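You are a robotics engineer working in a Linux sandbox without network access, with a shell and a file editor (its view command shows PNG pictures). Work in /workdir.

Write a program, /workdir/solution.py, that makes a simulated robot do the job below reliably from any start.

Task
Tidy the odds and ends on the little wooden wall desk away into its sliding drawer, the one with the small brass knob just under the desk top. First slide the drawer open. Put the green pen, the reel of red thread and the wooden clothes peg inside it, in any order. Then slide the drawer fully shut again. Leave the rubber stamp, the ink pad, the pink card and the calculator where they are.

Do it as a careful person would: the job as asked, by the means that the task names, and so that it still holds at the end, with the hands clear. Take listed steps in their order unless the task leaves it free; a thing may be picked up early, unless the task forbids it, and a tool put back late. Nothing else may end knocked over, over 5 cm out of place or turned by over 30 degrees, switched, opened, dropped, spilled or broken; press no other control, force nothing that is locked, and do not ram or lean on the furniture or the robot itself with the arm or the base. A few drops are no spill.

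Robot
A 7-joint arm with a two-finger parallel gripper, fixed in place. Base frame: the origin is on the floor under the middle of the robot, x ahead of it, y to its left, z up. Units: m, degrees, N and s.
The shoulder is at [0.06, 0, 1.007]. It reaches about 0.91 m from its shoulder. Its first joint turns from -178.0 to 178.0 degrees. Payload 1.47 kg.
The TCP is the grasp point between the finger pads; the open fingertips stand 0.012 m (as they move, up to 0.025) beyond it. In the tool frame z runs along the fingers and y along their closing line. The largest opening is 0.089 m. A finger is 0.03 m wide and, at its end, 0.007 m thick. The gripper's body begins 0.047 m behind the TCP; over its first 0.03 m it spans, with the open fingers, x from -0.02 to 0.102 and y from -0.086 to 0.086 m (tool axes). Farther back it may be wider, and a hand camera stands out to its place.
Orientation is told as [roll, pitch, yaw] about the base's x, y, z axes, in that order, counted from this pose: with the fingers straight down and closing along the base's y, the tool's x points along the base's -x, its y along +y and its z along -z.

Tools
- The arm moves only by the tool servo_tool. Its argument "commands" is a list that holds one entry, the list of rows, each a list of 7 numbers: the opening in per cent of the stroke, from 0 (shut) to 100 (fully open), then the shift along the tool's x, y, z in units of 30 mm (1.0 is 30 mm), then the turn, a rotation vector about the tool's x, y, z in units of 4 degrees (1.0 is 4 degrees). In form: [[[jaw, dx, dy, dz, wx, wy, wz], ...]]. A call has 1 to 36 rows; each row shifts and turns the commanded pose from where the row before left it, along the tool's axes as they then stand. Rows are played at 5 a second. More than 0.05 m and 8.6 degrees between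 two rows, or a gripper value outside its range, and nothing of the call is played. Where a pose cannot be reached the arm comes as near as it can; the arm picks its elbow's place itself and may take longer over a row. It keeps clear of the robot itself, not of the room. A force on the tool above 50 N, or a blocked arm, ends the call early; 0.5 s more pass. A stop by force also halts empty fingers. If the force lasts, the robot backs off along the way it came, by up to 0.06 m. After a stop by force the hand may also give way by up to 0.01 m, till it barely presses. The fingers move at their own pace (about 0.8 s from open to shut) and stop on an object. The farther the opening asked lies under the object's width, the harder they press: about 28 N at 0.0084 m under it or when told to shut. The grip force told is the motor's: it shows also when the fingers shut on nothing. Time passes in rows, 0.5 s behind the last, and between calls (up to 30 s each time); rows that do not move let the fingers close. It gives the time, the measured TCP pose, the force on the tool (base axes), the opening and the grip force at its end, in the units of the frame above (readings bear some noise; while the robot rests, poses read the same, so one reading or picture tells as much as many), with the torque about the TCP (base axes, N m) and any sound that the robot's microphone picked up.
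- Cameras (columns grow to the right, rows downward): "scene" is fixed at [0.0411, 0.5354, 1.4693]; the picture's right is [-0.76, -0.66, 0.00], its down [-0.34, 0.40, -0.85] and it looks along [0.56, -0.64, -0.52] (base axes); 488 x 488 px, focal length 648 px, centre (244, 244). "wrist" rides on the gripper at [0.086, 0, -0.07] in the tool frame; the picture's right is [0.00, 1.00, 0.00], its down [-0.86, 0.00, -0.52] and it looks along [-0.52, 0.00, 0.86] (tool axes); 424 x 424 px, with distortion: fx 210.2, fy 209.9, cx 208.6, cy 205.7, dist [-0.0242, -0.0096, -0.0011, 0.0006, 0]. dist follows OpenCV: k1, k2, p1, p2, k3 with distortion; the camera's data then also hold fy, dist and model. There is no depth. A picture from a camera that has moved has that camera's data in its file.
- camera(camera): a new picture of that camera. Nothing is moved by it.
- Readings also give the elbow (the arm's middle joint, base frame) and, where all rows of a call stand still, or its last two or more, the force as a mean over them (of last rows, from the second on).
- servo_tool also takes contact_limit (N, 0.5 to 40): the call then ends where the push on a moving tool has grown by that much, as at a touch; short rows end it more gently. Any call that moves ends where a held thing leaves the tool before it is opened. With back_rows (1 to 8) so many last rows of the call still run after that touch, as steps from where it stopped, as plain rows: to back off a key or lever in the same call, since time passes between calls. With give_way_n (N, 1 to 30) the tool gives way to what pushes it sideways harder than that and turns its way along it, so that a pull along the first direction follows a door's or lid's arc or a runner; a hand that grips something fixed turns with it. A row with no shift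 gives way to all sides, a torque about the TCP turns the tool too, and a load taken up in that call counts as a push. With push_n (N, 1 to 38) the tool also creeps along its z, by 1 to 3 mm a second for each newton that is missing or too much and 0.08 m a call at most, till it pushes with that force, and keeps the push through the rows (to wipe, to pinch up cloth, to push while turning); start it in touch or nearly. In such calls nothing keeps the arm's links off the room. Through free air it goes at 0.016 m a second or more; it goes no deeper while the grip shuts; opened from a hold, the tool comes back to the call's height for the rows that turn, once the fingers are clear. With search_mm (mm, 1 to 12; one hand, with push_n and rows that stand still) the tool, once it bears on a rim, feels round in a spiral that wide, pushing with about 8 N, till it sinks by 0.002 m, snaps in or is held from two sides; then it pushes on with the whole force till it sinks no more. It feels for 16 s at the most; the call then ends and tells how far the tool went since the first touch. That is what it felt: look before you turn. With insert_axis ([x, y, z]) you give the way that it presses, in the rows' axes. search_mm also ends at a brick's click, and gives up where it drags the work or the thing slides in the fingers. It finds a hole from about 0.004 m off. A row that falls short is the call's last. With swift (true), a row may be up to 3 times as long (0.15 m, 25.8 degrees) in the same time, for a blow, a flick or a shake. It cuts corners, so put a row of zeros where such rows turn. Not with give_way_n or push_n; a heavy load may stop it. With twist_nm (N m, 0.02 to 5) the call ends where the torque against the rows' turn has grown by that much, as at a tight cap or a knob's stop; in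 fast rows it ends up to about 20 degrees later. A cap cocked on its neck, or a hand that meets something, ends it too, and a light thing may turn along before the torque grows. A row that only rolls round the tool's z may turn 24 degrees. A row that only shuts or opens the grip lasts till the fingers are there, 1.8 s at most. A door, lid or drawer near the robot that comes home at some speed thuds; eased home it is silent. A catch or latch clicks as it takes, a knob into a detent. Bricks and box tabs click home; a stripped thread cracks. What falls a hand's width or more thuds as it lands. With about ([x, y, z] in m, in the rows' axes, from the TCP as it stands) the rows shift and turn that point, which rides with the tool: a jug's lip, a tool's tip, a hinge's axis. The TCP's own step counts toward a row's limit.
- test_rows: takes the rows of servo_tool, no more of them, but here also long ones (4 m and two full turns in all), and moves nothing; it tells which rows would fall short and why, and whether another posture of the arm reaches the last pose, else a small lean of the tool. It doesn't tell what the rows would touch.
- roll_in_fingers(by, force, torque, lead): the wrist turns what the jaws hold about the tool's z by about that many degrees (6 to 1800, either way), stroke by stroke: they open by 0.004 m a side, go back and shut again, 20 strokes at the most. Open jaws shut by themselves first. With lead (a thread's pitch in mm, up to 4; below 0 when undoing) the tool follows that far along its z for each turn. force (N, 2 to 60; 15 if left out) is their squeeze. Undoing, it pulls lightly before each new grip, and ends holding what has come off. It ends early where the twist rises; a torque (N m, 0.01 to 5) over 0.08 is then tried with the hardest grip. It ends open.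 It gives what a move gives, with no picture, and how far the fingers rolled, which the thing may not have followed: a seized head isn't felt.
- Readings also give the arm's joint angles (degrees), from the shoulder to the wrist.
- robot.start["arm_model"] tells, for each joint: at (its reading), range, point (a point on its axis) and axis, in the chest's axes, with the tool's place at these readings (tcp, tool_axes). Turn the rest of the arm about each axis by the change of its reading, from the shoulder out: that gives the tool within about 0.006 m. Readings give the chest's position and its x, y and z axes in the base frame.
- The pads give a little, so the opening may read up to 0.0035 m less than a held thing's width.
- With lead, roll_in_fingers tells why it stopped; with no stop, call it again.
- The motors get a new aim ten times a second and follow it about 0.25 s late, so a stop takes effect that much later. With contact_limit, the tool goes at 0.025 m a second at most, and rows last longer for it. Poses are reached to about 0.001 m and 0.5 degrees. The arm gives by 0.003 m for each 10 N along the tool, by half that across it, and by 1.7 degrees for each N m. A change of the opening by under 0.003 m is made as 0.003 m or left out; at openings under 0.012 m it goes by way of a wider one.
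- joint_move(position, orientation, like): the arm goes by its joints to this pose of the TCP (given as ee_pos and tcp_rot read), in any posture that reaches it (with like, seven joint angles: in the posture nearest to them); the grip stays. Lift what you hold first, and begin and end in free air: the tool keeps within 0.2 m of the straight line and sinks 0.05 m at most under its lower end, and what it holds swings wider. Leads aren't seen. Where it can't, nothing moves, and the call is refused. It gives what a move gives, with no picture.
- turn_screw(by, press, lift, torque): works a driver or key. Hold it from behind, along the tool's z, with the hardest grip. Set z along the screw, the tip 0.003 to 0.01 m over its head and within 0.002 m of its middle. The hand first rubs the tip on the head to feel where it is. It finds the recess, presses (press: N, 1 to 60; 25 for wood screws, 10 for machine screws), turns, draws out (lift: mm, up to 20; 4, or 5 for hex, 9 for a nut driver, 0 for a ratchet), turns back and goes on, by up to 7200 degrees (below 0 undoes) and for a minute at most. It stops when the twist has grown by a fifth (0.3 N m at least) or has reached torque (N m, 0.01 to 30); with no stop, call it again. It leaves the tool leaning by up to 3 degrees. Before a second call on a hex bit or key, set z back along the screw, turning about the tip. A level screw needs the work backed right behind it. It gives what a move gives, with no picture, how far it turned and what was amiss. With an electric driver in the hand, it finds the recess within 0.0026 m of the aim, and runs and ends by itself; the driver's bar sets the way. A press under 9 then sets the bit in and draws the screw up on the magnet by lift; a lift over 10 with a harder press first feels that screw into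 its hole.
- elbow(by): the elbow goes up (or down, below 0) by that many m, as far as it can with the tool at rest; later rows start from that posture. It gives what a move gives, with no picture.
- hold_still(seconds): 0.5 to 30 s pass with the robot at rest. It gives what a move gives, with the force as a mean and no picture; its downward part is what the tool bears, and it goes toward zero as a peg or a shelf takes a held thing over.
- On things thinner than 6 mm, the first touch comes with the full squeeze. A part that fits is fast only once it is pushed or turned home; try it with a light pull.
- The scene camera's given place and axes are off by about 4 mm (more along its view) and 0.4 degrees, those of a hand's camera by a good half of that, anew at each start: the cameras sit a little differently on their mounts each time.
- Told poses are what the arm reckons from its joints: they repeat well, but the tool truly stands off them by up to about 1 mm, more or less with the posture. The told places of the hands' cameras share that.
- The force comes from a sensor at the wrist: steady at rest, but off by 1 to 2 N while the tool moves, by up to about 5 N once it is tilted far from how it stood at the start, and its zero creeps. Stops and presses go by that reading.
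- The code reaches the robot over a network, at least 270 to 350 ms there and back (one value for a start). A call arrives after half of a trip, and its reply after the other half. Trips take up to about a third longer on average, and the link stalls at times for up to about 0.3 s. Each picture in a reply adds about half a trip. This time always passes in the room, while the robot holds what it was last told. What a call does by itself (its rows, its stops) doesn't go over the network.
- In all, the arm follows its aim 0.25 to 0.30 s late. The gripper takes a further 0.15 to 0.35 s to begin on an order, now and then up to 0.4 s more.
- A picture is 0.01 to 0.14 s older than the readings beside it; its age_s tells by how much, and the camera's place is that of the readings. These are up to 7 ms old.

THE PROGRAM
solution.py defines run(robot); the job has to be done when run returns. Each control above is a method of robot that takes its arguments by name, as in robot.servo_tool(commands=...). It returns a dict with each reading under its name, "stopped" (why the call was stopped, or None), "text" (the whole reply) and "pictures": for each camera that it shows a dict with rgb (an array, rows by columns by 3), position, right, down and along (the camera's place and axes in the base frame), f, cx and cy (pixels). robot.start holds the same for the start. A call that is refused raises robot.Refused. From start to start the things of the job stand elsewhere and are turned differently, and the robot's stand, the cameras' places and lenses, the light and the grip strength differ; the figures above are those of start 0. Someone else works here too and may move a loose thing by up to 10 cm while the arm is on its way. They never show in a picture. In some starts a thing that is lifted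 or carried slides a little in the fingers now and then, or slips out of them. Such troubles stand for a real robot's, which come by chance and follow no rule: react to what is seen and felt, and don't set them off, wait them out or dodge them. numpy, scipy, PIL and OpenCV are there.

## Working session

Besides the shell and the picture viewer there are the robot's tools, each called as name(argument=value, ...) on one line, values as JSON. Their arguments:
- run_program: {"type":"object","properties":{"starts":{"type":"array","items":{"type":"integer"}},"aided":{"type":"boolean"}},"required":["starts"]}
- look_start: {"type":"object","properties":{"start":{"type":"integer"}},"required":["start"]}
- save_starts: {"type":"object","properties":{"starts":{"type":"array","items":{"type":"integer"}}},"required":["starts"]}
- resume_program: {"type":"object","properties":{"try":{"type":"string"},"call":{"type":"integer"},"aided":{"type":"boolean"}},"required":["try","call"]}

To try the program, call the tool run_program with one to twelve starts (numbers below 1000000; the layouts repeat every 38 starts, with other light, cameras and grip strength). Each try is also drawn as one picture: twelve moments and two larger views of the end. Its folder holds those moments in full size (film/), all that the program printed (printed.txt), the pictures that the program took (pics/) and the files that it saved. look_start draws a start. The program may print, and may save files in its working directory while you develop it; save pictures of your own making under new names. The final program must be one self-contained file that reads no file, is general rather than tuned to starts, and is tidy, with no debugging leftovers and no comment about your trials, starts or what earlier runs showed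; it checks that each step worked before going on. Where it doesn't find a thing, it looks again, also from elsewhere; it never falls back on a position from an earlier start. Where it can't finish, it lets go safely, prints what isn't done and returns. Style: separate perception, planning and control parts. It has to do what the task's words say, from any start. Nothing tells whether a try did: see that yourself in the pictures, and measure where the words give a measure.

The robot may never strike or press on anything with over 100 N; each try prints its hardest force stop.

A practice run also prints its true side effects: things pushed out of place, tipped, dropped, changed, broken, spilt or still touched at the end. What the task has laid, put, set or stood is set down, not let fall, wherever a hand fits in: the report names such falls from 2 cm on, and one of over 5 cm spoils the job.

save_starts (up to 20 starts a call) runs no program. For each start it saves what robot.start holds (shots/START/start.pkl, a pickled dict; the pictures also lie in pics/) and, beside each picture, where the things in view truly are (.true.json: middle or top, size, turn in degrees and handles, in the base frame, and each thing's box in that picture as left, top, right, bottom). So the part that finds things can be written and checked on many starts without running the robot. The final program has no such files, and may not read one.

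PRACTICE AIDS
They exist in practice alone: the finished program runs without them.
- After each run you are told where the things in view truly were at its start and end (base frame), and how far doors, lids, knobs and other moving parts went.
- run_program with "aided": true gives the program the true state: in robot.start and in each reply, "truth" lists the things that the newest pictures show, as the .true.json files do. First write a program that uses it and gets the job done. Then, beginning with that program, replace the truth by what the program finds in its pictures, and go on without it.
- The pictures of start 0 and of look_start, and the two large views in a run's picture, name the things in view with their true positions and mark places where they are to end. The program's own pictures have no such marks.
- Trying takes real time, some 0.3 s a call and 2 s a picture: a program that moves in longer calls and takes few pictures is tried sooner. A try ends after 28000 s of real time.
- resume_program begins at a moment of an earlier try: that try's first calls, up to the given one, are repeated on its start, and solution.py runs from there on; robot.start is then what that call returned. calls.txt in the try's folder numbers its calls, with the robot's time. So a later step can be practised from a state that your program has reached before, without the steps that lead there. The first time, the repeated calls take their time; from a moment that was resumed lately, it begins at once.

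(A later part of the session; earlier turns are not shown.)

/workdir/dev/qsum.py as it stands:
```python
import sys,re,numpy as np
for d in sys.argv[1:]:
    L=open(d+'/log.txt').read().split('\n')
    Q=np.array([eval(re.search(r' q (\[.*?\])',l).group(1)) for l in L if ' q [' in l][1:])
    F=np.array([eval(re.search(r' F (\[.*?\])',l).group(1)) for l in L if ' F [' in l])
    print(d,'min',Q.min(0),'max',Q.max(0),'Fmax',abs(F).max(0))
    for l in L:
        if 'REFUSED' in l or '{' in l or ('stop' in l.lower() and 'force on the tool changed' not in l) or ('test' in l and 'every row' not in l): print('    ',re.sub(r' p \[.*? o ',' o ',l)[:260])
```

```bash
cd /workdir; cat dev/parts/0_head.py dev/parts/1a_view.py dev/parts/1b_find.py
```

```text
"""Put the pen, the thread reel and the clothes peg away in the drawer of the wall desk.

Parts, in order: geometry, perception (pictures to places), planning (places to hand poses),
control (hand poses to robot calls) and the job, which ties them together.

Places are given in the desk frame: its origin is the middle of the knob's head with the drawer
shut, x points into the desk, y to the left and z up. Units are metres, degrees and newtons.
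"""
import copy
import itertools
from collections import Counter
from dataclasses import dataclass, field, replace

import cv2
import numpy as np
from scipy.spatial.transform import Rotation

# ======================================================================================
# Geometry
# ======================================================================================

# Build of the desk.
DESK_HEIGHT = 0.86          # a first guess, until the knob has been seen from two sides
TOP_Z = 0.065
TOP_FRONT, TOP_BACK, TOP_HALF_WIDTH = 0.014, 0.304, 0.245
FLOOR_Z, RIM_Z = -0.033, 0.040
INNER_FRONT, INNER_BACK, INNER_HALF_WIDTH = 0.035, 0.245, 0.200
KNOB_WIDTH = 0.021

# Length, width and height of the things as they lie or stand, in the order they are put away.
SIZES = {
    "pen": (0.142, 0.011, 0.010),
    "clothes peg": (0.072, 0.013, 0.010),
    "thread reel": (0.029, 0.029, 0.040),
}
REEL_ON_SIDE = (0.040, 0.029, 0.029)

# Build of the hand.
STROKE = 0.089
FINGERS_DOWN = np.diag([-1.0, 1.0, -1.0])
CAMERA_BOX = ((0.070, 0.116), (-0.022, 0.022), (-0.100, -0.060))
UP = np.array([0.0, 0.0, 1.0])


def about_z(degrees):
    cos, sin = np.cos(np.radians(degrees)), np.sin(np.radians(degrees))
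    return np.array([[cos, -sin, 0.0], [sin, cos, 0.0], [0.0, 0.0, 1.0]])


def bearing(vector):
    return np.degrees(np.arctan2(vector[1], vector[0]))


def wrapped(angle, middle=0.0, period=360.0):
    """The equivalent of the angle that lies nearest to middle."""
    return (angle - middle + period / 2) % period - period / 2 + middle


def tip_reach(opening):
    """How far the fingertips stand beyond the TCP: they swing forward as they close."""
    return np.sqrt(0.055 ** 2 - (opening / 2 - 0.009) ** 2) - 0.030


def box_corners(xs, ys, zs):
    return np.array(list(itertools.product(xs, ys, zs)))


def box_points(xs, ys, zs, step=0.01):
    """Points on the faces of a box."""
    spans = [np.linspace(a, b, int(np.ceil(abs(b - a) / step)) + 1) for a, b in (xs, ys, zs)]
    points = box_corners(*spans)
    return points[((points == points.min(0)) | (points == points.max(0))).any(1)]


def desk_boxes(out):
    """The parts that can hide the drawer's floor, as boxes (x, y and z spans)."""
    front, wide = INNER_FRONT - out, INNER_HALF_WIDTH + 0.015
    return [((TOP_FRONT, TOP_BACK), (-TOP_HALF_WIDTH, TOP_HALF_WIDTH), (RIM_Z, TOP_Z)),
            ((front - 0.016, front), (-wide, wide), (FLOOR_Z, RIM_Z)),
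            ((front, TOP_FRONT), (INNER_HALF_WIDTH, wide), (FLOOR_Z, RIM_Z)),
            ((front, TOP_FRONT), (-wide, -INNER_HALF_WIDTH), (FLOOR_Z, RIM_Z))]


def hand_boxes(opening):
    """The hand's body and fingers as boxes (x, y and z spans) in the tool frame."""
    gap, tip = opening / 2, tip_reach(opening)
    boxes = [((-0.022, 0.022), (-0.056, 0.056), (-0.080, -0.047)),
             ((-0.056, 0.040), (-0.056, 0.056), (-0.150, -0.080))]
    for side in (-1, 1):
        for outer, near, far in ((0.008, 0.0, 0.020), (0.014, 0.020, 0.036),
                                 (0.026, 0.036, 0.050), (0.040, 0.050, 0.075)):
            boxes.append(((-0.015, 0.015), (side * gap, side * (gap + outer)), (tip - far, tip - near)))
    return boxes


@dataclass
class Frame:
    """An upright frame, given in the base frame."""
    origin: np.ndarray
    yaw: float

    def to_base(self, points):
        return np.asarray(points, float) @ about_z(self.yaw).T + self.origin

    def from_base(self, points):
        return (np.asarray(points, float) - self.origin) @ about_z(self.yaw)


@dataclass
class Pose:
    """A pose of the tool: turned by yaw from fingers-down, then leant so that the fingers point
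    along the level vector lean, by as many degrees as that vector is long."""
    position: np.ndarray
    yaw: float = 0.0
    lean: np.ndarray = field(default_factory=lambda: np.zeros(3))

    def __post_init__(self):
        self.position = np.asarray(self.position, float)
        self.lean = np.asarray(self.lean, float)

    @classmethod
    def from_axes(cls, position, axes):
        level = axes[:, 2] * [1, 1, 0]
        size = np.linalg.norm(level)
        pose = cls(position, 0.0, level / max(size, 1e-9) * np.degrees(np.arctan2(size, -axes[2, 2])))
        pose.yaw = bearing((pose.swing.T @ axes @ FINGERS_DOWN)[:, 0])
        return pose

    @property
    def swing(self):
        return Rotation.from_rotvec(np.cross(self.lean, UP), degrees=True).as_matrix()

    @property
    def axes(self):
        return self.swing @ about_z(self.yaw) @ FINGERS_DOWN

    def shifted(self, by):
        return replace(self, position=self.position + by)

    def backed_off(self, distance):
        return self.shifted(-distance * self.axes[:, 2])

    def towards(self, other, part):
        return Pose(self.position + part * (other.position - self.position),
                    self.yaw + part * (other.yaw - self.yaw),
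                    self.lean + part * (other.lean - self.lean))


@dataclass
class Thing:
    """Where a thing is: the middle of its footprint, and the bearing of its length."""
    name: str
    foot: np.ndarray
    yaw: float
    size: tuple

    @property
    def is_round(self):
        return self.size[0] == self.size[1]
# ======================================================================================
# Perception
# ======================================================================================

WOOD = (0.39, 0.28)         # redness and yellowness of the desk
OUT_OF_SIGHT = -1000.0      # the pixel of a point outside the lens's field
NEARBY = 0.13               # how far from its last place a thing is looked for in a close view
PLAN_STEP = 0.002
PLAN = np.dstack(np.meshgrid(np.arange(-0.24, 0.36, PLAN_STEP), np.arange(-0.32, 0.32, PLAN_STEP),
                             indexing="ij"))


def paint_hull(layer, pixels, value):
    pixels = np.rint(pixels[pixels[:, 0] > OUT_OF_SIGHT]).astype(np.int32)
    if len(pixels):
        cv2.fillConvexPoly(layer, cv2.convexHull(pixels), value)


class View:
    """A picture and its camera.

    Colours are held as logarithms, which change little with the light: redness (red over green),
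    yellowness (green over blue) and brightness."""

    def __init__(self, picture):
        self.position = np.array(picture["position"], float)
        self.axes = np.array([picture["right"], picture["down"], picture["along"]], float)
        self.focal = np.array([picture["f"], picture.get("fy", picture["f"])])
        self.centre = np.array([picture["cx"], picture["cy"]])
        self.distortion = np.array(picture.get("dist", np.zeros(5)), float)
        rgb = cv2.GaussianBlur(np.asarray(picture["rgb"], np.float32), (0, 0), 0.8) + 4.0
        red, green, blue = np.moveaxis(rgb, -1, 0)
        self.colour = np.log(np.dstack([red / green, green / blue, rgb.mean(-1)]))
        self.clear = np.ones(rgb.shape[:2], np.float32)

    def within(self, frame):
        """The same view with the camera's place told in this frame instead of the base frame."""
        view = copy.copy(self)
        view.position, view.axes = frame.from_base(self.position), self.axes @ about_z(frame.yaw)
        return view

    def project(self, points):
        x, y, depth = np.moveaxis((np.asarray(points, float) - self.position) @ self.axes.T, -1, 0)
        inside = np.hypot(x, y) < 1.7 * depth
        x, y = np.where(inside, [x, y], 0.0) / np.where(inside, depth, 1.0)
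        k1, k2, p1, p2, k3 = self.distortion
        r2 = x * x + y * y
        radial = 1 + r2 * (k1 + r2 * (k2 + r2 * k3))
        bent = np.stack([x * radial + 2 * p1 * x * y + p2 * (r2 + 2 * x * x),
                         y * radial + 2 * p2 * x * y + p1 * (r2 + 2 * y * y)], -1)
        return np.where(inside[..., None], bent * self.focal + self.centre, OUT_OF_SIGHT)

    def ray(self, pixel):
        level = cv2.undistortPoints(((pixel - self.centre) / self.focal).reshape(1, 1, 2),
                                    np.eye(3), self.distortion)
        ray = np.append(level, 1.0) @ self.axes
        return ray / np.linalg.norm(ray)

    def hide(self, solids):
        """Leave out what lies behind these convex solids, each given by points."""
        for solid in solids:
            paint_hull(self.clear, self.project(solid), 0.0)

    def sample(self, layer, places, z):
        """A layer of the picture at a grid of places at this height; zero where nothing is seen."""
        pixels = self.project(np.dstack([places, np.full(places.shape[:2], z)])).astype(np.float32)
        clear = self.clear if layer.ndim == 2 else self.clear[..., None]
        return cv2.remap((layer * clear).astype(np.float32), pixels, None, cv2.INTER_LINEAR)

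    def sees(self, places, z):
        return self.sample(self.clear, places, z) > 0.99
def ramp(values, low, high):
    return np.clip((values - low) / (high - low), 0.0, 1.0)


def grid(xs, ys, step):
    return np.dstack(np.meshgrid(np.arange(*xs, step), np.arange(*ys, step), indexing="ij"))


def is_wood(colour, tolerance):
    return np.linalg.norm(colour[..., :2] - WOOD, axis=-1) < tolerance


def guess_desk(views):
    """The desk's frame to a few centimetres, or None.

    Seen from above, the desk is a wooden oblong with a pink card on it and a blue wall behind."""
    step, corner = 0.01, np.array([-0.12, -0.32])
    x, y = np.moveaxis(grid((corner[0], 0.41), (corner[1], 0.325), step), -1, 0)
    top = (x > TOP_FRONT) & (x < TOP_BACK) & (np.abs(y) < TOP_HALF_WIDTH)
    wall = x >= TOP_BACK
    pattern = np.dstack([1.5 * top - 0.5 * wall - 0.5, 1.0 * wall - top, 8.0 * top - 4.0]) / top.sum()
    layers = []
    for view in views:
        redness, yellowness, brightness = np.moveaxis(view.colour, -1, 0)
        layers.append(np.dstack([is_wood(view.colour, 0.16) & (brightness > 2.6) & (brightness < 4.7),
                                 (redness < -0.18) & (yellowness < -0.1) & (yellowness > -0.5),
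                                 (redness > 0.4) & (yellowness < -0.02) & (brightness > 3.5)]))
    places = grid((0.1, 1.35), (-0.8, 0.8), step)
    best, desk = 0.0, None
    for yaw in np.arange(-180.0, 180.0, 3.0):
        turned = places @ about_z(yaw)[:2, :2].T
        plan = sum(view.sample(layer, turned, DESK_HEIGHT) for view, layer in zip(views, layers))
        scores = cv2.matchTemplate(plan, pattern.astype(np.float32), cv2.TM_CCORR)
        if scores.max() > best:
            best, cell = scores.max(), np.unravel_index(scores.argmax(), scores.shape)
            desk = Frame(about_z(yaw) @ [*(places[cell] - corner), DESK_HEIGHT - TOP_Z], yaw)
    return desk if best > 0.6 else None


def desk_yaw(view, desk):
    """The bearing of the desk's x axis: the one at which the long edges run straight across."""
    places = grid((-0.15, 0.15), (-0.2, 0.2), 0.001)

    def sharpness(yaw):
        turned = places @ about_z(yaw)[:2, :2].T + desk.origin[:2]
        seen = view.sees(turned, desk.origin[2] + TOP_Z)
        steps = np.diff(view.sample(view.colour, turned, desk.origin[2] + TOP_Z), axis=0)
        return np.square((steps * (seen[1:] & seen[:-1])[..., None]).sum(1)).sum()

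    yaw = max(desk.yaw + np.arange(-20.0, 20.1, 1.0), key=sharpness)
    return max(yaw + np.arange(-1.0, 1.01, 0.1), key=sharpness)


def knob_sight(view, expected, within):
    """The ray from the camera to the head of the brass knob near the expected place, or None."""
    redness, yellowness, brightness = np.moveaxis(view.colour, -1, 0)
    wood = np.median(view.colour[is_wood(view.colour, 0.2) & (view.clear > 0)], axis=0)
    brass = (ramp(yellowness - wood[1], 0.15, 0.35) * ramp(redness - wood[0], -0.4, -0.25) * view.clear)
    scale = view.focal[0] / ((expected - view.position) @ view.axes[2])
    radius = abs(scale) * KNOB_WIDTH / 2
    rows, columns = np.indices(brass.shape)
    pixels = np.dstack([columns, rows])
    near = np.linalg.norm(pixels - view.project(expected), axis=-1) < within * scale
    fullness = (cv2.GaussianBlur(brass, (0, 0), radius * 0.6) - cv2.GaussianBlur(brass, (0, 0), radius * 2)) * near
    if fullness.max() < 0.15:
        return None
    peak = pixels[np.unravel_index(fullness.argmax(), fullness.shape)]
    weights = brass * (np.linalg.norm(pixels - peak, axis=-1) < 1.2 * radius)
    return view.position, view.ray((pixels * weights[..., None]).sum((0, 1)) / weights.sum())


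def meeting_point(sights, height):
    """The point nearest to the rays; where they leave it open, it is taken to be at this height."""
    normal, target = 0.03 * np.outer(UP, UP), 0.03 * height * UP
    for origin, ray in sights:
        across = np.eye(3) - np.outer(ray, ray)
        normal, target = normal + across, target + across @ origin
    return np.linalg.solve(normal, target)
```

```bash
cd /workdir; cat dev/parts/1c_things.py dev/parts/2_plan.py
```

```text
def morphed(plan, operation, width):
    cells = 2 * round(width / PLAN_STEP / 2) + 1
    return cv2.morphologyEx(plan, operation, cv2.getStructuringElement(cv2.MORPH_ELLIPSE, (cells, cells)))


# Tints: how well each cell of a plan fits, from 0 to 1, given its colour against the bare surface.

def green(redness, yellowness, brightness):
    return ramp(-redness, 0.18, 0.38) * ramp(yellowness, -0.08, 0.08)


def grey(redness, yellowness, brightness):
    return ramp(-redness, 0.08, 0.2) * ramp(-yellowness, 0.03, 0.13)


def cream(redness, yellowness, brightness):
    return (ramp(brightness, 0.3, 0.7) * ramp(-redness, 0.0, 0.07) * ramp(redness, -0.55, -0.42)
            * ramp(yellowness, -0.26, -0.18))


def red(redness, yellowness, brightness):
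    return ramp(redness, 0.1, 0.28) * ramp(redness + yellowness, -0.18, 0.0) * ramp(-yellowness, -0.05, 0.05)


def red_or_cream(*colour):
    return np.maximum(red(*colour), cream(*colour))


def foreign(redness, yellowness, brightness):
    """Anything but the surface itself, whose shadows lose some of its colour."""
    tinge = np.hypot(redness, yellowness) - 0.17 * ramp(-brightness, -0.15, 0.0)
    return np.maximum(ramp(tinge, 0.15, 0.25), ramp(brightness, 0.6, 0.9))


def slim_tan(redness, yellowness, brightness):
    """Pale wood is told from the dark wood right beside it, so that shadows don't matter."""
    glow = morphed(brightness + 3 * yellowness, cv2.MORPH_CLOSE, 0.008)
    return (ramp(morphed(glow, cv2.MORPH_TOPHAT, 0.028), 0.25, 0.55) * ramp(redness, -0.35, -0.22)
            * ramp(morphed(yellowness, cv2.MORPH_CLOSE, 0.008), 0.0, 0.07))


@dataclass
class Patch:
    """A part of a thing's looks: a tint at some height, over an oblong or a disc in its own axes."""
    tint: callable
    height: float
    span: tuple
    width: float
    weight: float = 1.0
    halo: float = 0.0       # how much it counts against the thing if the tint goes on around the patch
    disc: bool = False

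    def kernels(self, yaw):
        """Weights over the plan, for the patch itself and for a band around it."""
        reach = int((max(np.abs(self.span)) + 0.016) / PLAN_STEP)
        cells = grid((-reach, reach + 1), (-reach, reach + 1), 1) * PLAN_STEP
        along, across = np.moveaxis(cells @ about_z(yaw)[:2, :2] - [np.mean(self.span), 0.0], -1, 0)
        if self.disc:
            outside = np.hypot(along, across) - self.width / 2
        else:
            outside = np.maximum(np.abs(along) - np.ptp(self.span) / 2, np.abs(across) - self.width / 2)
        inner = ramp(-outside, -PLAN_STEP / 2, PLAN_STEP / 2)
        band = ramp(outside, 0.001, 0.004) * (outside < 0.012)
        return inner / inner.sum(), band / band.sum()


@dataclass
class Looks:
    """How a thing looks in one of the ways it can rest."""
    size: tuple
    yaws: list
    least_score: float
    patches: list


LOOKS = {
    "pen": [Looks(SIZES["pen"], range(0, 360, 5), 0.25, [
        Patch(green, 0.006, (-0.062, 0.025), 0.010, 0.85, halo=1.0),
        Patch(grey, 0.006, (0.027, 0.068), 0.007, 0.15)])],
    "clothes peg": [Looks(SIZES["clothes peg"], range(0, 180, 5), 0.52, [
        Patch(slim_tan, 0.007, (-0.036, 0.036), 0.014, halo=1.0),
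        Patch(foreign, 0.007, (-0.038, 0.038), 0.020, 0.0, halo=0.7)])],
    "thread reel": [
        Looks(SIZES["thread reel"], [0], 0.58, [
            Patch(cream, 0.040, (-0.0145, 0.0145), 0.029, 0.6, halo=1.2, disc=True),
            Patch(red_or_cream, 0.014, (-0.012, 0.012), 0.024, 0.4, disc=True)]),
        Looks(REEL_ON_SIDE, range(0, 180, 6), 0.55, [
            Patch(red, 0.019, (-0.015, 0.015), 0.022, 0.7, halo=1.0),
            Patch(cream, 0.019, (0.017, 0.021), 0.022, 0.1),
            Patch(cream, 0.019, (-0.021, -0.017), 0.022, 0.1)])],
}


def footprint(thing):
    """The cells of the plan that the thing covers."""
    local = np.abs((PLAN - thing.foot[:2]) @ about_z(thing.yaw)[:2, :2])
    if thing.is_round:
        return np.linalg.norm(local, axis=-1) < thing.size[0] / 2
    return (local < np.array(thing.size[:2]) / 2).all(-1)


class Surface:
    """The desk top or the drawer's floor as one view shows it, with the drawer this far out."""

    def __init__(self, view, level, out):
        self.view, self.level = copy.copy(view), level
        x, y = PLAN[..., 0], PLAN[..., 1]
        if level == TOP_Z:
            self.area = (x > TOP_FRONT) & (x < TOP_BACK) & (np.abs(y) < TOP_HALF_WIDTH)
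        else:
            self.area = (x > INNER_FRONT - out) & (x < INNER_BACK - out) & (np.abs(y) < INNER_HALF_WIDTH)
            self.view.clear = view.clear.copy()
            self.view.hide(box_points(*box) for box in desk_boxes(out))
        self.seen = self.area & self.view.sees(PLAN, level)
        colours = self.view.sample(view.colour, PLAN, level)[self.seen]
        bare = colours[is_wood(colours, 0.25)]
        self.contrast = view.colour - (np.median(bare, axis=0) if len(bare) > 300 else view.colour)

    def fit(self, name, looks, near=None):
        """The best place for these looks, and by how much its score (1 at most) beats the least."""
        allowed = self.area
        if near is not None:
            allowed = allowed & (np.linalg.norm(PLAN - near[:2], axis=-1) < NEARBY)
        window = tuple(slice(max(cells.min() - 40, 0), cells.max() + 41) for cells in np.nonzero(allowed))
        places, plans = PLAN[window], []
        for patch in looks.patches:
            height = self.level + patch.height
            seen = self.view.sees(places, height).astype(np.float32)
            colour = np.moveaxis(self.view.sample(self.contrast, places, height), -1, 0)
            plans.append((patch.tint(*np.ascontiguousarray(colour)) * seen, seen))
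        best, thing = -np.inf, None
        for yaw in looks.yaws:
            scores = np.where(allowed[window], 0.0, -9.0)
            for patch, (tint, seen) in zip(looks.patches, plans):
                inner, band = patch.kernels(yaw)
                if patch.weight:
                    scores += patch.weight * cv2.filter2D(1.3 * tint - 0.3 * seen, -1, inner)
                if patch.halo:
                    scores -= patch.halo * cv2.filter2D(tint + 0.2 * (1 - seen), -1, band)
            if scores.max() > best:
                best, cell = scores.max(), np.unravel_index(scores.argmax(), scores.shape)
                thing = Thing(name, np.append(places[cell], self.level), float(yaw), looks.size)
        return thing, best - looks.least_score

    def clutter(self, known):
        """The cells of the plan on which something lies, other than the known things."""
        odd = foreign(*np.moveaxis(self.contrast, -1, 0))
        for thing in known:
            length, width = np.add(thing.size[:2], 0.014) / 2
            outline = box_corners((-length, length), (-width, width), (0.0, thing.size[2] + 0.003))
            paint_hull(odd, self.view.project(outline @ about_z(thing.yaw).T + thing.foot), 0.0)
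        inside = morphed(self.area.astype(np.uint8), cv2.MORPH_ERODE, 0.016)
        cells = (self.view.sample(odd, PLAN, self.level + 0.005) > 0.5) * inside
        return morphed(cells, cv2.MORPH_OPEN, 0.008) > 0


def find_thing(name, surfaces, near=None):
    """The thing where it shows best on these surfaces (and near that place), or None."""
    fits = [surface.fit(name, looks, near) for surface in surfaces for looks in LOOKS[name]]
    thing, margin = max(fits, key=lambda fit: fit[1])
    return thing if margin > 0 else None
# ======================================================================================
# Planning
# ======================================================================================

KNOB_IN_TOOL = np.array([-0.006, 0.0, 0.013])
KNOB_LEAN = 20.0            # keeps the hand's body off the edge of the desk top
KNOB_ROLL = 12.0
WRIST_MARGIN = 18.0         # the wrist's range ends where the camera faces the shoulder
UPRIGHT_FROM = 0.085        # with the drawer this far out the hand can stand upright
OPEN_AIM, OPEN_ENOUGH = 0.192, 0.160
HOVER = 0.055
CLEAR_Z = 0.16              # the hand passes over everything at this height
AMPLE_ROOM = 0.012

# The part of the drawer that each thing should take, so that room is left for the others.
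BERTHS = {"pen": (-0.015, -0.105), "clothes peg": (0.015, -0.015), "thread reel": (-0.01, 0.04)}

# Where to look from, as (place, lean): at the whole desk, then at each surface, then more closely.
DESK_VIEWS = [((-0.13, 0.0, 0.32), 0.0), ((-0.13, 0.10, 0.28), 0.0), ((-0.13, -0.10, 0.28), 0.0)]
OVERVIEWS = {FLOOR_Z: ((-0.04, 0.0, 0.20), 0.0), TOP_Z: ((0.03, 0.0, 0.24), 12.0)}
CLOSER_VIEWS = [(FLOOR_Z, (-0.04, -0.10, 0.14), 0.0), (FLOOR_Z, (-0.04, 0.10, 0.14), 0.0),
                (TOP_Z, (0.08, 0.11, 0.21), 12.0), (TOP_Z, (0.08, -0.11, 0.21), 12.0)]


def knob_pose(out, lean, shoulder):
    """The pose that holds the knob when the drawer is this far out.

    The hand is also rolled about the knob's axis, which keeps the wrist off its end stop."""
    side = 1.0 if shoulder[1] <= 0 else -1.0
    axes = Rotation.from_euler("yx", [-lean, -side * KNOB_ROLL], degrees=True).as_matrix() @ FINGERS_DOWN
    pose = Pose.from_axes([-out, 0.0, 0.0] - axes @ KNOB_IN_TOOL, axes)
    return replace(pose, yaw=wrapped(pose.yaw, 180 * (side - 1)))


def knob_approach(pose):
    """Where the hand stands before it moves to this pose at the knob, and after it has let go."""
    return pose.shifted([-0.05, 0.0, 0.03] if pose.lean[0] > KNOB_LEAN / 2 else [0.0, 0.0, 0.06])


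def knob_lookout(out, shoulder):
    return knob_pose(out, 0.0, shoulder).shifted(0.13 * UP)


def winding_pose(shoulder):
    """A place with room to wind the wrist round to the knob's pose."""
    return replace(knob_pose(0.0, 0.0, shoulder), position=[-0.07, 0.0, CLEAR_Z])


def search_pose(direction, shoulder):
    """A pose in the base frame to look for the desk from."""
    outward = about_z(direction)[:, 0]
    return Pose(shoulder + 0.42 * outward + 0.18 * UP, direction - WRIST_MARGIN, 15.0 * outward)


def view_pose(position, lean, shoulder):
    """A pose to look at the desk from, with the camera on the robot's side of the hand."""
    outward = bearing(np.subtract(position, shoulder))
    return Pose(position, min(0.0, outward - WRIST_MARGIN), [lean, 0.0, 0.0])


def hand_points(opening):
    return np.vstack([box_points(*box) for box in hand_boxes(opening) + [CAMERA_BOX]])


def thing_points(thing):
    length, width, height = thing.size
    points = box_points((-length / 2, length / 2), (-width / 2, width / 2), (0.0, height))
    return points @ about_z(thing.yaw).T + thing.foot


class Room:
    """Free space, from obstacles given as (mask over the plan, z of their top)."""

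    def __init__(self, obstacles):
        self.layers = [(cv2.distanceTransform((~mask).astype(np.uint8), cv2.DIST_L2, 5) * PLAN_STEP, top)
                       for mask, top in obstacles if mask.any()]

    def clearance(self, points):
        """The least distance from any obstacle of the points along the last axis but one."""
        cells = np.rint((points[..., :2] - PLAN[0, 0]) / PLAN_STEP).astype(int)
        rows, columns = np.moveaxis(np.clip(cells, 0, np.array(PLAN.shape[:2]) - 1), -1, 0)
        least = np.ones(points.shape[:-2])
        for distance, top in self.layers:
            gaps = np.hypot(distance[rows, columns], np.maximum(points[..., 2] - top, 0.0))
            least = np.minimum(least, gaps.min(-1))
        return least


def room_around(level, clutter, things, out):
    """The free space over the desk top or the drawer's floor, with the drawer this far out."""
    x, y = PLAN[..., 0], PLAN[..., 1]
    obstacles = [(clutter, level + 0.022), (x > TOP_BACK, 1.0)]
    obstacles += [(footprint(thing), thing.foot[2] + thing.size[2]) for thing in things]
    if level == FLOOR_Z:
        obstacles += [(x > TOP_FRONT, TOP_Z), (x < INNER_FRONT - out, RIM_Z),
                      (np.abs(y) > INNER_HALF_WIDTH, RIM_Z)]
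    return Room(obstacles)


@dataclass
class Grasp:
    pose: Pose              # with the shut fingertips just above the surface
    opening: float

    def following(self, old, new):
        """The same grasp for a thing that lies a little otherwise than was thought."""
        turn = 0.0 if new.is_round else wrapped(new.yaw - old.yaw, period=180.0)
        position = new.foot + about_z(turn) @ (self.pose.position - old.foot)
        return Grasp(Pose(position, self.pose.yaw + turn, self.pose.lean), self.opening)


def has_moved(old, new):
    """Whether the thing lies so differently that its grasp has to be planned anew."""
    turn = 0.0 if new.is_round else wrapped(new.yaw - old.yaw, period=180.0)
    return new.size != old.size or abs(turn) > 12.0 or np.linalg.norm(new.foot - old.foot) > 0.011


def tip_depth(pose, opening):
    """How far the lowest corner of the fingertips lies under the TCP."""
    half = opening / 2 + 0.007
    return -(box_corners((-0.015, 0.015), (-half, half), [tip_reach(opening)]) @ pose.axes[2]).min()


def grasp_pose(thing, yaw, lean, offset):
    pose = Pose(np.zeros(3), yaw, lean)
    along = about_z(thing.yaw)[:, 0]
    aim = thing.foot + offset * along + UP * min(thing.size[2] / 2, 0.012)
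    height = thing.foot[2] + tip_depth(pose, thing.size[1]) + 0.001
    fingers = pose.axes[:, 2]
    return replace(pose, position=aim + fingers * (height - aim[2]) / fingers[2])


def best_grasp(thing, room, shoulder, lean):
    """The roomiest grasp across the thing, with the hand leaning away from the shoulder."""
    outward = bearing(thing.foot - shoulder)
    leaning = about_z(outward)[:, 0] * lean
    yaws = np.arange(0.0, 360.0, 15.0) if thing.is_round else thing.yaw + np.array([0.0, 180.0])
    play = max(thing.size[0] / 2 - 0.025, 0.0) * 0.6
    rated = []
    for spare in (0.030, 0.020, 0.012):
        opening = thing.size[1] + spare
        points = hand_points(opening)
        for yaw, offset in itertools.product(yaws, np.unique(np.linspace(-play, play, 7))):
            yaw = wrapped(yaw, outward - 180)
            pose = grasp_pose(thing, yaw, leaning, offset)
            clearance = min(room.clearance(points @ pose.axes.T + pose.backed_off(distance).position)
                            for distance in (0.0, 0.03))
            strain = abs(yaw + 90) / 90 + 3 * (abs(yaw - outward + 180) > 180 - WRIST_MARGIN)
            slope = abs(pose.axes[2, 1])
            merit = min(clearance, 0.008) + 0.15 * spare - 0.1 * abs(offset) - 0.0006 * strain - 0.02 * slope
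            rated.append((merit, Grasp(pose, opening)))
    return max(rated, key=lambda pair: pair[0])[1]


def grasp_approach(pose, shoulder):
    """Poses that bring the hand over the tallest things and down to hover over a grasp."""
    inward = -about_z(bearing(pose.position - shoulder))[:, 0]
    return [pose.backed_off(2 * HOVER).shifted(0.025 * inward), pose.backed_off(HOVER)]


def release_opening(thing):
    return thing.size[1] + 0.012


def set_down_options(thing, hold, room, out):
    """Poses that stand the held thing on a free part of the drawer's floor; the best comes first.

    hold is the hand's pose at the moment when the thing stood where thing says."""
    shape = np.vstack([hand_points(release_opening(thing)) @ hold.axes.T + hold.position,
                       thing_points(thing)]) - thing.foot
    spots = box_corners(np.arange(INNER_FRONT - out + 0.03, TOP_FRONT - 0.03, 0.005),
                        np.arange(-INNER_HALF_WIDTH, INNER_HALF_WIDTH, 0.005), [FLOOR_Z])
    berth = np.array(BERTHS[thing.name]) + [(INNER_FRONT - out + TOP_FRONT) / 2, 0.0]
    detour = np.linalg.norm(spots[:, :2] - berth, axis=1)
    rated = []
    for yaw in (-90.0, -75.0, -105.0, -55.0, -125.0, -270.0):
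        turn = about_z(yaw - hold.yaw)
        clearance = room.clearance(spots[:, None] + shape @ turn.T)
        merit = np.minimum(clearance, AMPLE_ROOM) - 0.03 * detour - 3e-5 * abs(yaw + 90)
        best = merit.argmax()
        pose = Pose(spots[best] + turn @ (hold.position - thing.foot), yaw, turn @ hold.lean)
        rated.append((merit[best], pose))
    return [pose for _, pose in sorted(rated, key=lambda pair: -pair[0])]


def carry_route(thing, hold, goal, room):
    """Poses that take the held thing off the desk, as low as is safe, to just above the goal."""
    shape = (np.vstack([hand_points(thing.size[1]) @ hold.axes.T + hold.position, thing_points(thing)])
             - hold.position) @ hold.axes
    for lift in np.arange(0.018, 0.08, 0.008):
        height = hold.position[2] + lift + TOP_Z - thing.foot[2]
        lifted = replace(hold, position=[*hold.position[:2], height])
        corner = replace(goal, position=[goal.position[0], np.clip(hold.position[1], -0.12, 0.12), height])
        over = replace(goal, position=[*goal.position[:2], height])
        passed = [a.towards(b, part) for a, b in ((lifted, corner), (corner, over))
                  for part in np.linspace(0.0, 1.0, 16)]
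        if min(room.clearance(shape @ pose.axes.T + pose.position) for pose in passed) > AMPLE_ROOM:
            break
    return [lifted, corner, over]


def as_carried(thing, hold, pose):
    """Where the thing is once the hand has gone from its hold on it to this pose."""
    turn = pose.yaw - hold.yaw
    return replace(thing, foot=pose.position + about_z(turn) @ (thing.foot - hold.position), yaw=thing.yaw + turn)
```

```bash
cd /workdir; cat dev/parts/3_ctrl.py dev/parts/4_job.py
```

```text
# ======================================================================================
# Control
# ======================================================================================

BRISK, STEADY, SLOW, CREEP = 0.030, 0.015, 0.005, 0.001     # shift per row
GIVE = np.array([0.00015, 0.00015, 0.0003])                 # m per N along the tool's axes
MAX_ROWS = 36


class Arm:
    """Moves the hand between poses given in the current frame."""

    def __init__(self, robot):
        self.robot = robot
        self.reading = robot.start
        self.frame = Frame(np.zeros(3), 0.0)
        self.jaw = STROKE
        self.base_shoulder = np.add(robot.start["chest position"], robot.start["arm_model"]["point"][1])

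    @property
    def shoulder(self):
        return self.frame.from_base(self.base_shoulder)

    @property
    def base_axes(self):
        return Rotation.from_euler("xyz", self.reading["tcp_rot"], degrees=True).as_matrix() @ FINGERS_DOWN

    @property
    def pose(self):
        """The tool's pose; its yaw also tells which way round the wrist is wound."""
        pose = Pose.from_axes(self.frame.from_base(self.reading["ee_pos"]),
                              about_z(-self.frame.yaw) @ self.base_axes)
        pose.yaw = wrapped(pose.yaw, self.outward(pose) - 180 - self.reading["joint angles"][6])
        return pose

    @property
    def opening(self):
        return self.reading["opening"]

    @property
    def force(self):
        return np.array(self.reading["contact_force"]) @ about_z(self.frame.yaw)

    @property
    def is_twisted(self):
        """Whether the elbow has wandered so far to a side that joints may run out of range."""
        return abs(self.reading["joint angles"][2]) > 45

    def holds(self, width=None):
        """Whether the shut fingers have something between them (of that width)."""
        return self.opening > 0.004 and (width is None or abs(self.opening - width) < 0.006)

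    def outward(self, pose):
        return bearing(pose.position - self.shoulder)

    def rows(self, poses, step, turn):
        rows, last = [], self.pose
        for goal in poses:
            angle = abs(goal.yaw - last.yaw) + np.linalg.norm(goal.lean - last.lean)
            count = int(np.ceil(max(np.linalg.norm(goal.position - last.position) / step, angle / turn, 1)))
            chain = [last.towards(goal, i / count) for i in range(count + 1)]
            for a, b in zip(chain, chain[1:]):
                shift = a.axes.T @ (b.position - a.position) / 0.030
                spin = Rotation.from_matrix(a.axes.T @ b.axes).as_rotvec(degrees=True) / 4.0
                rows.append([100 * self.jaw / STROKE, *shift.tolist(), *spin.tolist()])
            last = goal
        return rows

    def can_reach(self, *poses):
        rows = self.rows(poses, 0.25, 45.0)
        return "every row is in reach" in self.robot.test_rows(commands=[rows])["text"]

    def move(self, *poses, step=BRISK, turn=8.0, guard=None):
        """Go through the poses. Tells whether the move ran to its end without being stopped."""
        rows = self.rows(poses, step, turn)
        options = {} if guard is None else {"contact_limit": guard}
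        for first in range(0, len(rows), MAX_ROWS):
            self.reading = self.robot.servo_tool(commands=[rows[first:first + MAX_ROWS]], **options)
            if self.reading["stopped"]:
                return False
        return True

    def is_at(self, pose, within=0.005):
        now = self.pose
        return (np.linalg.norm(now.position - pose.position) < within
                and Rotation.from_matrix(now.axes.T @ pose.axes).magnitude() < np.radians(4))

    def shift(self, by, **options):
        return self.move(self.pose.shifted(by), **options)

    def rise(self):
        pose = self.pose
        if pose.position[2] < CLEAR_Z - 0.005:
            self.move(replace(pose, position=[*pose.position[:2], CLEAR_Z]))

    def swing_to(self, pose):
        """Go to a pose in free air with the wrist as it is, and only then turn it."""
        now = self.pose
        self.move(replace(pose, yaw=now.yaw + wrapped(self.outward(pose) - self.outward(now))))
        self.straighten(pose)

    def grip(self, opening):
        self.jaw = opening
        self.reading = self.robot.servo_tool(commands=[[[100 * opening / STROKE] + [0.0] * 6]])

    def relief(self):
        """The shift that takes the load off the hand."""
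        axes = self.pose.axes
        return axes @ (GIVE * (self.force @ axes))

    def straighten(self, pose):
        """Take the pose with the elbow up and the wrist within its range."""
        like = [wrapped(self.outward(pose) + self.frame.yaw), 0.0, 0.0, 100.0, 0.0, 80.0,
                float(np.clip(self.outward(pose) - 180 - pose.yaw, -170, 170))]
        axes = about_z(self.frame.yaw) @ pose.axes @ FINGERS_DOWN
        try:
            self.reading = self.robot.joint_move(
                position=self.frame.to_base(pose.position).tolist(), like=like,
                orientation=Rotation.from_matrix(axes).as_euler("xyz", degrees=True).tolist())
        except self.robot.Refused:
            self.move(pose)

    def look(self, camera="wrist"):
        return self.view(self.robot.camera(camera=camera)["pictures"][camera], camera)

    def view(self, picture, camera):
        view = View(picture)
        if camera == "wrist":
            view.hide([box_points(*box) @ self.base_axes.T + self.reading["ee_pos"]
                       for box in hand_boxes(self.opening)])
        return view
# ======================================================================================
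# The job
# ======================================================================================

TRIES = 4
KNOB_OPENING = 0.046
SHUT_WITHIN = 0.003


class Unfinished(Exception):
    """A step that could not be done."""


def find_desk(arm):
    """Set the arm's frame to the desk's; the hand ends in front of the knob."""
    views = [arm.view(picture, camera) for camera, picture in arm.reading["pictures"].items()]
    base, ahead = arm.frame, arm.outward(arm.pose)
    for swing in (None, 0.0, 35.0, -35.0, 70.0, -70.0):
        if swing is not None:
            arm.frame = base
            arm.swing_to(search_pose(ahead + swing, arm.shoulder))
            views += [arm.look(), arm.look("scene")]
        desk = guess_desk(views)
        if desk and any(measure_desk(arm, desk, *viewpoint) for viewpoint in DESK_VIEWS):
            return
    raise Unfinished("the desk with the brass knob was not found")


def measure_desk(arm, desk, place, lean):
    """Refine a guessed frame by the desk's edges and three sights of the knob, if all are had."""
    arm.frame, arm.jaw = desk, STROKE
    arm.swing_to(view_pose(place, lean, arm.shoulder))
    view = arm.look()
    desk = guess_desk([view]) or desk
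    sights = [knob_sight(view, desk.origin, 0.08)]
    if sights[0] is None:
        return False
    arm.frame = Frame(meeting_point(sights, desk.origin[2]), desk_yaw(view, desk))
    arm.jaw = KNOB_OPENING
    arm.move(winding_pose(arm.shoulder))
    for pose in (knob_lookout(0.0, arm.shoulder), knob_approach(knob_pose(0.0, KNOB_LEAN, arm.shoulder))):
        arm.move(pose)
        sights.append(knob_sight(arm.look(), arm.frame.origin, 0.03))
        if sights[-1] is None:
            arm.rise()
            return False
        arm.frame = replace(arm.frame, origin=meeting_point(sights, desk.origin[2]))
    return True


class Drawer:
    """Works the drawer by its knob."""

    def __init__(self, arm):
        self.arm = arm
        self.out = 0.0
        self.drag = 0.0         # the force that it takes to slide

    @property
    def is_far_out(self):
        return self.out > UPRIGHT_FROM - 0.01

    @property
    def held_knob(self):
        pose = self.arm.pose
        return pose.position + pose.axes @ KNOB_IN_TOOL

    def open(self):
        for _ in range(TRIES):
            if self.take_knob() and (self.is_far_out or self.slide(UPRIGHT_FROM) and self.regrip(0.0)):
                self.slide(OPEN_AIM)
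            self.leave_knob()
            if self.out > OPEN_ENOUGH:
                return
        raise Unfinished("the drawer did not open")

    def shut(self):
        """Tells whether the drawer was felt to come home and is seen to be there."""
        self.arm.jaw = KNOB_OPENING
        self.arm.move(winding_pose(self.arm.shoulder))
        self.sight_knob()
        for _ in range(2):
            home = (self.take_knob()
                    and (not self.is_far_out or self.slide(UPRIGHT_FROM) and self.regrip(KNOB_LEAN))
                    and self.slide(0.012) and self.press_home())
            self.leave_knob()
            if home and self.out < SHUT_WITHIN:
                return True
        return False

    def take_knob(self):
        arm = self.arm
        pose = knob_pose(self.out, 0.0 if self.is_far_out else KNOB_LEAN, arm.shoulder)
        arm.jaw = KNOB_OPENING
        arm.move(knob_approach(pose))
        arm.move(pose, step=SLOW, guard=6)
        if not (arm.is_at(pose, 0.008) and self.grip_knob()):
            return False
        arm.frame = replace(arm.frame, origin=arm.frame.to_base([0.0, self.held_knob[1], 0.0]))
        return True

    def grip_knob(self):
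        self.arm.grip(0.0)
        self.arm.shift(self.arm.relief())
        return self.arm.holds(KNOB_WIDTH)

    def regrip(self, lean):
        arm = self.arm
        arm.shift(arm.relief())
        pose = knob_pose(self.out, lean, arm.shoulder)
        pose = replace(pose, position=self.held_knob - pose.axes @ KNOB_IN_TOOL)
        arm.grip(KNOB_WIDTH + 0.013)
        arm.move(pose, step=SLOW, turn=4.0)
        return self.grip_knob()

    def slide(self, goal):
        """Slide in short strokes, giving way to the runners between them."""
        arm = self.arm
        strokes = int(np.ceil(abs(goal - self.out) / 0.04))
        for left in range(strokes, 0, -1):
            stroke = arm.relief() * [0, 1, 1] + [(self.out - goal) / left, 0.0, 0.0]
            ran = arm.shift(stroke, step=SLOW, guard=40 if left == strokes else 15)
            self.out = -self.held_knob[0]
            if not (ran and arm.holds()):
                return False
            self.drag = max(self.drag, abs(arm.force[0]))
        return True

    def press_home(self):
        arm = self.arm
        limit = float(np.clip(self.drag + 10 + arm.force[0], 10, 40))
        ran = arm.shift([self.out + 0.012, 0.0, 0.0], step=0.7 * CREEP, guard=limit)
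        self.out = max(-self.held_knob[0], 0.0)
        return not ran and arm.holds()

    def leave_knob(self):
        arm = self.arm
        arm.shift(arm.relief())
        arm.grip(KNOB_OPENING)
        arm.move(knob_approach(arm.pose), step=STEADY)
        self.sight_knob()

    def sight_knob(self):
        """Look from above whether the drawer is as far out as the hand felt."""
        arm = self.arm
        for out in (self.out, self.out - 0.06, self.out + 0.06):
            out = float(np.clip(out, 0.0, OPEN_AIM))
            arm.move(knob_lookout(out, arm.shoulder))
            sight = knob_sight(arm.look().within(arm.frame), np.array([-out, 0.0, 0.0]), 0.05)
            knob = meeting_point([sight], 0.0) if sight else None
            if sight and abs(knob[1]) < 0.015:
                if abs(knob[0] + self.out) > 0.012:
                    self.out = max(-knob[0], 0.0)
                return
        raise Unfinished("the knob can't be seen any more")


class Tidier:
    """Keeps track of the things and moves them from the desk top into the open drawer."""

    def __init__(self, arm, drawer):
        self.arm, self.drawer = arm, drawer
        self.things = {}        # where each was last seen or left
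        self.clutter = {}       # what else lies on each surface
        self.is_carrying = False

    def lying_on(self, level):
        return [self.things[name] for name in SIZES
                if name in self.things and abs(self.things[name].foot[2] - level) < 0.03]

    @property
    def left_out(self):
        inside = [thing.name for thing in self.lying_on(FLOOR_Z)]
        return [name for name in SIZES if name not in inside]

    def tidy(self):
        tries = Counter()
        while True:
            self.survey()
            waiting = [thing for thing in self.lying_on(TOP_Z) if tries[thing.name] < TRIES]
            if not waiting:
                return
            tries[waiting[0].name] += 1
            thing = self.pick_up(waiting[0])
            if thing:
                self.carry_in(thing)
            self.arm.rise()

    def survey(self):
        """Find the things anew. One that was set down in the drawer and shows nowhere is still there."""
        overviews = [self.look_at(level, *viewpoint) for level, viewpoint in OVERVIEWS.items()]
        surfaces, closer = list(overviews), list(CLOSER_VIEWS)
        for name in SIZES:
            is_inside = name not in self.left_out
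            thing = find_thing(name, surfaces)
            while thing is None and closer:
                surfaces.append(self.look_at(*closer.pop(0)))
                thing = find_thing(name, surfaces[-1:])
            if thing:
                self.things[name] = thing
            elif not is_inside:
                self.things.pop(name, None)
        self.clutter = {surface.level: surface.clutter(self.lying_on(surface.level)) for surface in overviews}

    def look_at(self, level, place, lean):
        arm = self.arm
        pose = view_pose(place, lean, arm.shoulder)
        arm.jaw = STROKE
        arm.move(pose)
        if arm.is_twisted and pose.position[2] > CLEAR_Z + 0.03:
            arm.straighten(pose)
        return Surface(arm.look().within(arm.frame), level, self.drawer.out)

    def look_for(self, thing):
        surface = Surface(self.arm.look().within(self.arm.frame), TOP_Z, self.drawer.out)
        return find_thing(thing.name, [surface], near=thing.foot)

    def room(self, level, thing):
        others = [other for other in self.lying_on(level) if other.name != thing.name]
        return room_around(level, self.clutter[level], others, self.drawer.out)

    def reachable_grasp(self, thing, reserve):
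        """The best grasp with the least lean that leaves the arm this reserve of reach."""
        arm, room = self.arm, self.room(TOP_Z, thing)
        for lean in (0.0, 7.0, 14.0, 22.0, 30.0):
            grasp = best_grasp(thing, room, arm.shoulder, lean)
            farther = grasp.pose.shifted(reserve * about_z(arm.outward(grasp.pose))[:, 0])
            if arm.can_reach(*grasp_approach(farther, arm.shoulder), farther):
                break
        return grasp

    def pick_up(self, thing):
        """Grip the thing. It may get moved, so it is looked at from above and again before the grip.

        Gives the thing as it lay when gripped, or None."""
        arm, reserve = self.arm, 0.015
        for _ in range(TRIES):
            grasp = self.reachable_grasp(thing, reserve)
            approach = grasp_approach(grasp.pose, arm.shoulder)
            arm.jaw = grasp.opening
            arm.move(*approach)
            if not arm.is_at(approach[-1], 0.01):
                reserve += 0.02
                continue
            seen = self.look_for(thing)
            if seen is None:
                return None
            if not has_moved(thing, seen):
                grasp, thing = grasp.following(thing, seen), seen
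                landed = (arm.move(grasp.pose.backed_off(HOVER - 0.008), grasp.pose.backed_off(0.009),
                                   step=SLOW, guard=4) and self.touch_down())
                seen = self.look_for(thing) or thing
                if landed and not has_moved(thing, seen) and self.close_on(seen, grasp):
                    return seen
                arm.move(grasp.pose.backed_off(HOVER), step=2 * SLOW)
            thing = seen
        return None

    def touch_down(self):
        """Sink until the fingertips touch. Tells whether it is the desk top that they touch."""
        arm = self.arm
        arm.move(arm.pose.backed_off(-0.018), step=CREEP, guard=3)
        return abs(arm.pose.position[2] - tip_depth(arm.pose, arm.opening) - TOP_Z) < 0.006

    def close_on(self, thing, grasp):
        arm, width = self.arm, thing.size[1]
        if tip_depth(arm.pose, arm.opening) > tip_depth(arm.pose, width) + 0.001:
            arm.grip(width + 0.007)         # fingers that close along a slope rise off the desk
            self.touch_down()
        arm.shift(UP * (0.001 + max(tip_depth(arm.pose, width) - tip_depth(arm.pose, arm.opening), 0.0)))
        arm.grip(0.0)
        if arm.holds(width):
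            return True
        arm.grip(grasp.opening)
        return False

    def carry_in(self, thing):
        """Set the gripped thing down in the drawer or, if its way is blocked, back on the desk."""
        arm, hold = self.arm, self.arm.pose
        goals = set_down_options(thing, hold, self.room(FLOOR_Z, thing), self.drawer.out)
        goal = next((goal for goal in goals if arm.can_reach(goal.shifted(0.12 * UP), goal)), goals[0])
        lifted, corner, over = carry_route(thing, hold, goal, self.room(TOP_Z, thing))
        self.is_carrying = True
        del self.things[thing.name]
        if (arm.move(lifted, step=2 * SLOW) and arm.holds() and arm.move(corner, over, step=STEADY)
                and arm.holds() and arm.is_at(over, 0.01) and self.lower(goal)):
            self.things[thing.name] = as_carried(thing, hold, goal)
        elif arm.holds():
            arm.shift(UP * (lifted.position[2] - arm.pose.position[2]), step=2 * SLOW)
            if arm.move(lifted, step=STEADY):
                self.lower(hold)
        self.let_go()

    def lower(self, goal):
        """Lower the held thing until it bears. Tells whether it does so at the goal's height."""
        arm = self.arm
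        if arm.move(goal.shifted(0.012 * UP), step=SLOW, guard=4) and arm.holds():
            arm.move(goal.shifted(-0.015 * UP), step=CREEP, guard=3)
        if arm.holds() and arm.pose.position[2] > goal.position[2] + 0.005:
            arm.move(goal.shifted(-0.005 * UP), step=2 * CREEP, guard=9)    # levels a tilted thing
        self.is_carrying = arm.pose.position[2] > goal.position[2] + 0.015
        return arm.holds() and not self.is_carrying

    def let_go(self):
        """Open the fingers and draw back; what still hangs in them is first brought down to bear."""
        arm = self.arm
        if self.is_carrying and arm.holds():
            arm.shift(-0.16 * UP, step=SLOW, guard=6)
        self.is_carrying = False
        if arm.holds():
            arm.grip(min(arm.opening + 0.013, STROKE))
        arm.move(arm.pose.backed_off(0.05), step=2 * SLOW)


def run(robot):
    arm = Arm(robot)
    drawer = Drawer(arm)
    tidier = Tidier(arm, drawer)
    is_shut = False
    try:
        find_desk(arm)
        for _ in range(2):      # a drawer that won't shut is opened again to see to its contents
            drawer.open()
            tidier.tidy()
            is_shut = drawer.shut()
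            if is_shut:
                break
        arm.shift([-0.08, 0.0, 0.10])
    except (Unfinished, robot.Refused) as trouble:
        print(f"Stopped: {trouble}.")
        tidier.let_go()
    for name in tidier.left_out:
        print(f"Not done: the {name} is not known to be in the drawer.")
    if not is_shut:
        print("Not done: the drawer has not been shut.")
    elif not tidier.left_out:
        print("Done: the pen, the clothes peg and the thread reel are in the shut drawer.")
```

```bash
cd /workdir; python3 dev/qsum.py runs/009*; cat dev/logwrap.py dev/devtail.py; ls runs/009_start1 | head -20
```

```text
runs/009_start1 min [  23   -4  -45   62  -39   23 -164] max [ 70  48   1 134  27  87 -35] Fmax [12.   3.9  4. ]
     53 pick_up/reachable_grasp/can_reach test would fall short: row 2 (row 2: the arm is stretched; short by 0.035 m and 0.0 degrees; another posture of the arm reaches the last pose)
     64 pick_up/reachable_grasp/can_reach test would fall short: row 2 (row 2: the arm is stretched; short by 0.021 m and 0.0 degrees; another posture of the arm reaches the last pose)
     68 pick_up/reachable_grasp/can_reach test would fall short: row 1, 2, 3 (row 1: the arm is stretched; short by 0.035 m and 5.0 degrees; no clear posture reaches the last pose from here; it doe
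     69 pick_up/reachable_grasp/can_reach test would fall short: row 2, 3 (row 2: the arm is stretched; short by 0.025 m and 0.0 degrees; no clear posture reaches the last pose from here; it does w
runs/009_start17 min [  56  -30  -31   95  -57   19 -161] max [ 97  24   0 159  12  89 -49] Fmax [11.4 12.3  6.3]
runs/009_start2 min [  10  -26  -21   90  -57   16 -163] max [ 34  27   0 157   9  88  12] Fmax [7.3 4.9 3.3]
runs/009_start3 min [   9   -5  -26   55  -41   18 -165] max [ 42  49   2 135  16  87 -41] Fmax [10.5  3.   5.3]
     53 pick_up/reachable_grasp/can_reach test would fall short: row 1, 2, 3 (row 1: the arm is stretched; short by 0.006 m and 1.0 degrees; another posture of the arm reaches the last pose)
runs/009_start5 min [  11   -8  -41   50  -32   13 -171] max [ 50  55 -12 139  32  87   4] Fmax [15.5  3.2  8. ]
     110 press_home/shift/move 252.7 o 0.0216 q [32, 30, -24, 115, -12, 21, -159] stopped in row 30: the force on the tool changed by as much as was ask {'heard': 'thud'}
runs/009_start9 min [  16    0  -36   55  -32   22 -166] max [ 44  51  -4 130  28  88 -12] Fmax [12.2  3.5  5.7]
     53 pick_up/reachable_grasp/can_reach test would fall short: row 1, 2, 3 (row 1: the arm is stretched; short by 0.024 m and 3.0 degrees; no clear posture reaches the last pose from here; it doe
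     74 pick_up/reachable_grasp/can_reach test would fall short: row 4 (row 4: the arm is stretched; short by 0.021 m and 0.0 degrees; another posture of the arm reaches the last pose)

import pickle, sys as _sys
class Logged:
    def __init__(s, robot):
        s.r=robot; s.start=robot.start; s.Refused=robot.Refused; s.last=robot.start; s.n=0; s.truth=robot.start.get('truth'); s.f=open('log.txt','w')
    def note(s,*a): print(*a,file=s.f,flush=True)
    def __getattr__(s,name):
        def call(**k):
            who='/'.join(_sys._getframe(i).f_code.co_name for i in (4,3,2) if _depth()>i+1)
            s.n+=1
            try: l=getattr(s.r,name)(**k)
            except s.Refused as e:
                s.note(s.n,who,name,'REFUSED',e); raise
            if l.get('truth'): s.truth=l['truth']
            if name=='camera':
                pickle.dump(dict(pic=l['pictures'][k['camera']],cam=k['camera'],truth=l.get('truth'),who=who,reading={a:b for a,b in s.last.items() if a not in('pictures','truth','arm_model')}),open(f'c{s.n:03d}.pkl','wb'))
                s.note(s.n,who,'camera',k['camera'])
            elif name=='test_rows': s.note(s.n,who,'test',l['text'][:150])
            else:
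                s.last=l
                known=('pictures','text','truth','chest position','chest axes','clock','ee_pos','tcp_rot','contact_force','moment','opening','gripper_force','joint angles','elbow','stopped',"joints allow a turn about the tool's z of",'mean force')
                s.note(s.n,who,l['clock'],'p',l['ee_pos'],l['tcp_rot'],'F',l['contact_force'],'o',l['opening'],'q',[round(q) for q in l['joint angles']],(l['stopped'] or '')[:70],{a:b for a,b in l.items() if a not in known and not a.startswith('stopped')} or '')
            return l
        return call
def _depth():
    f=_sys._getframe(); n=0
    while f: n+=1; f=f.f_back
    return n-1


_run = run
_fit = Surface.fit
def run(robot):
    robot = Logged(robot)
    def fit(self, name, looks, near=None):
        t, m = _fit(self, name, looks, near)
        if m > -0.12: robot.note('      fit', name, 'top' if self.level > 0 else 'floor', np.round(t.foot[:2] * 1000), t.yaw, t.size[2], 'margin %.2f' % m)
        return t, m
    Surface.fit = fit
    _run(robot)
c003.pkl
c006.pkl
c008.pkl
c028.pkl
c030.pkl
c032.pkl
c035.pkl
c038.pkl
c050.pkl
c052.pkl
c056.pkl
c059.pkl
c067.pkl
c072.pkl
c075.pkl
c087.pkl
c089.pkl
c092.pkl
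c095.pkl
c107.pkl
```

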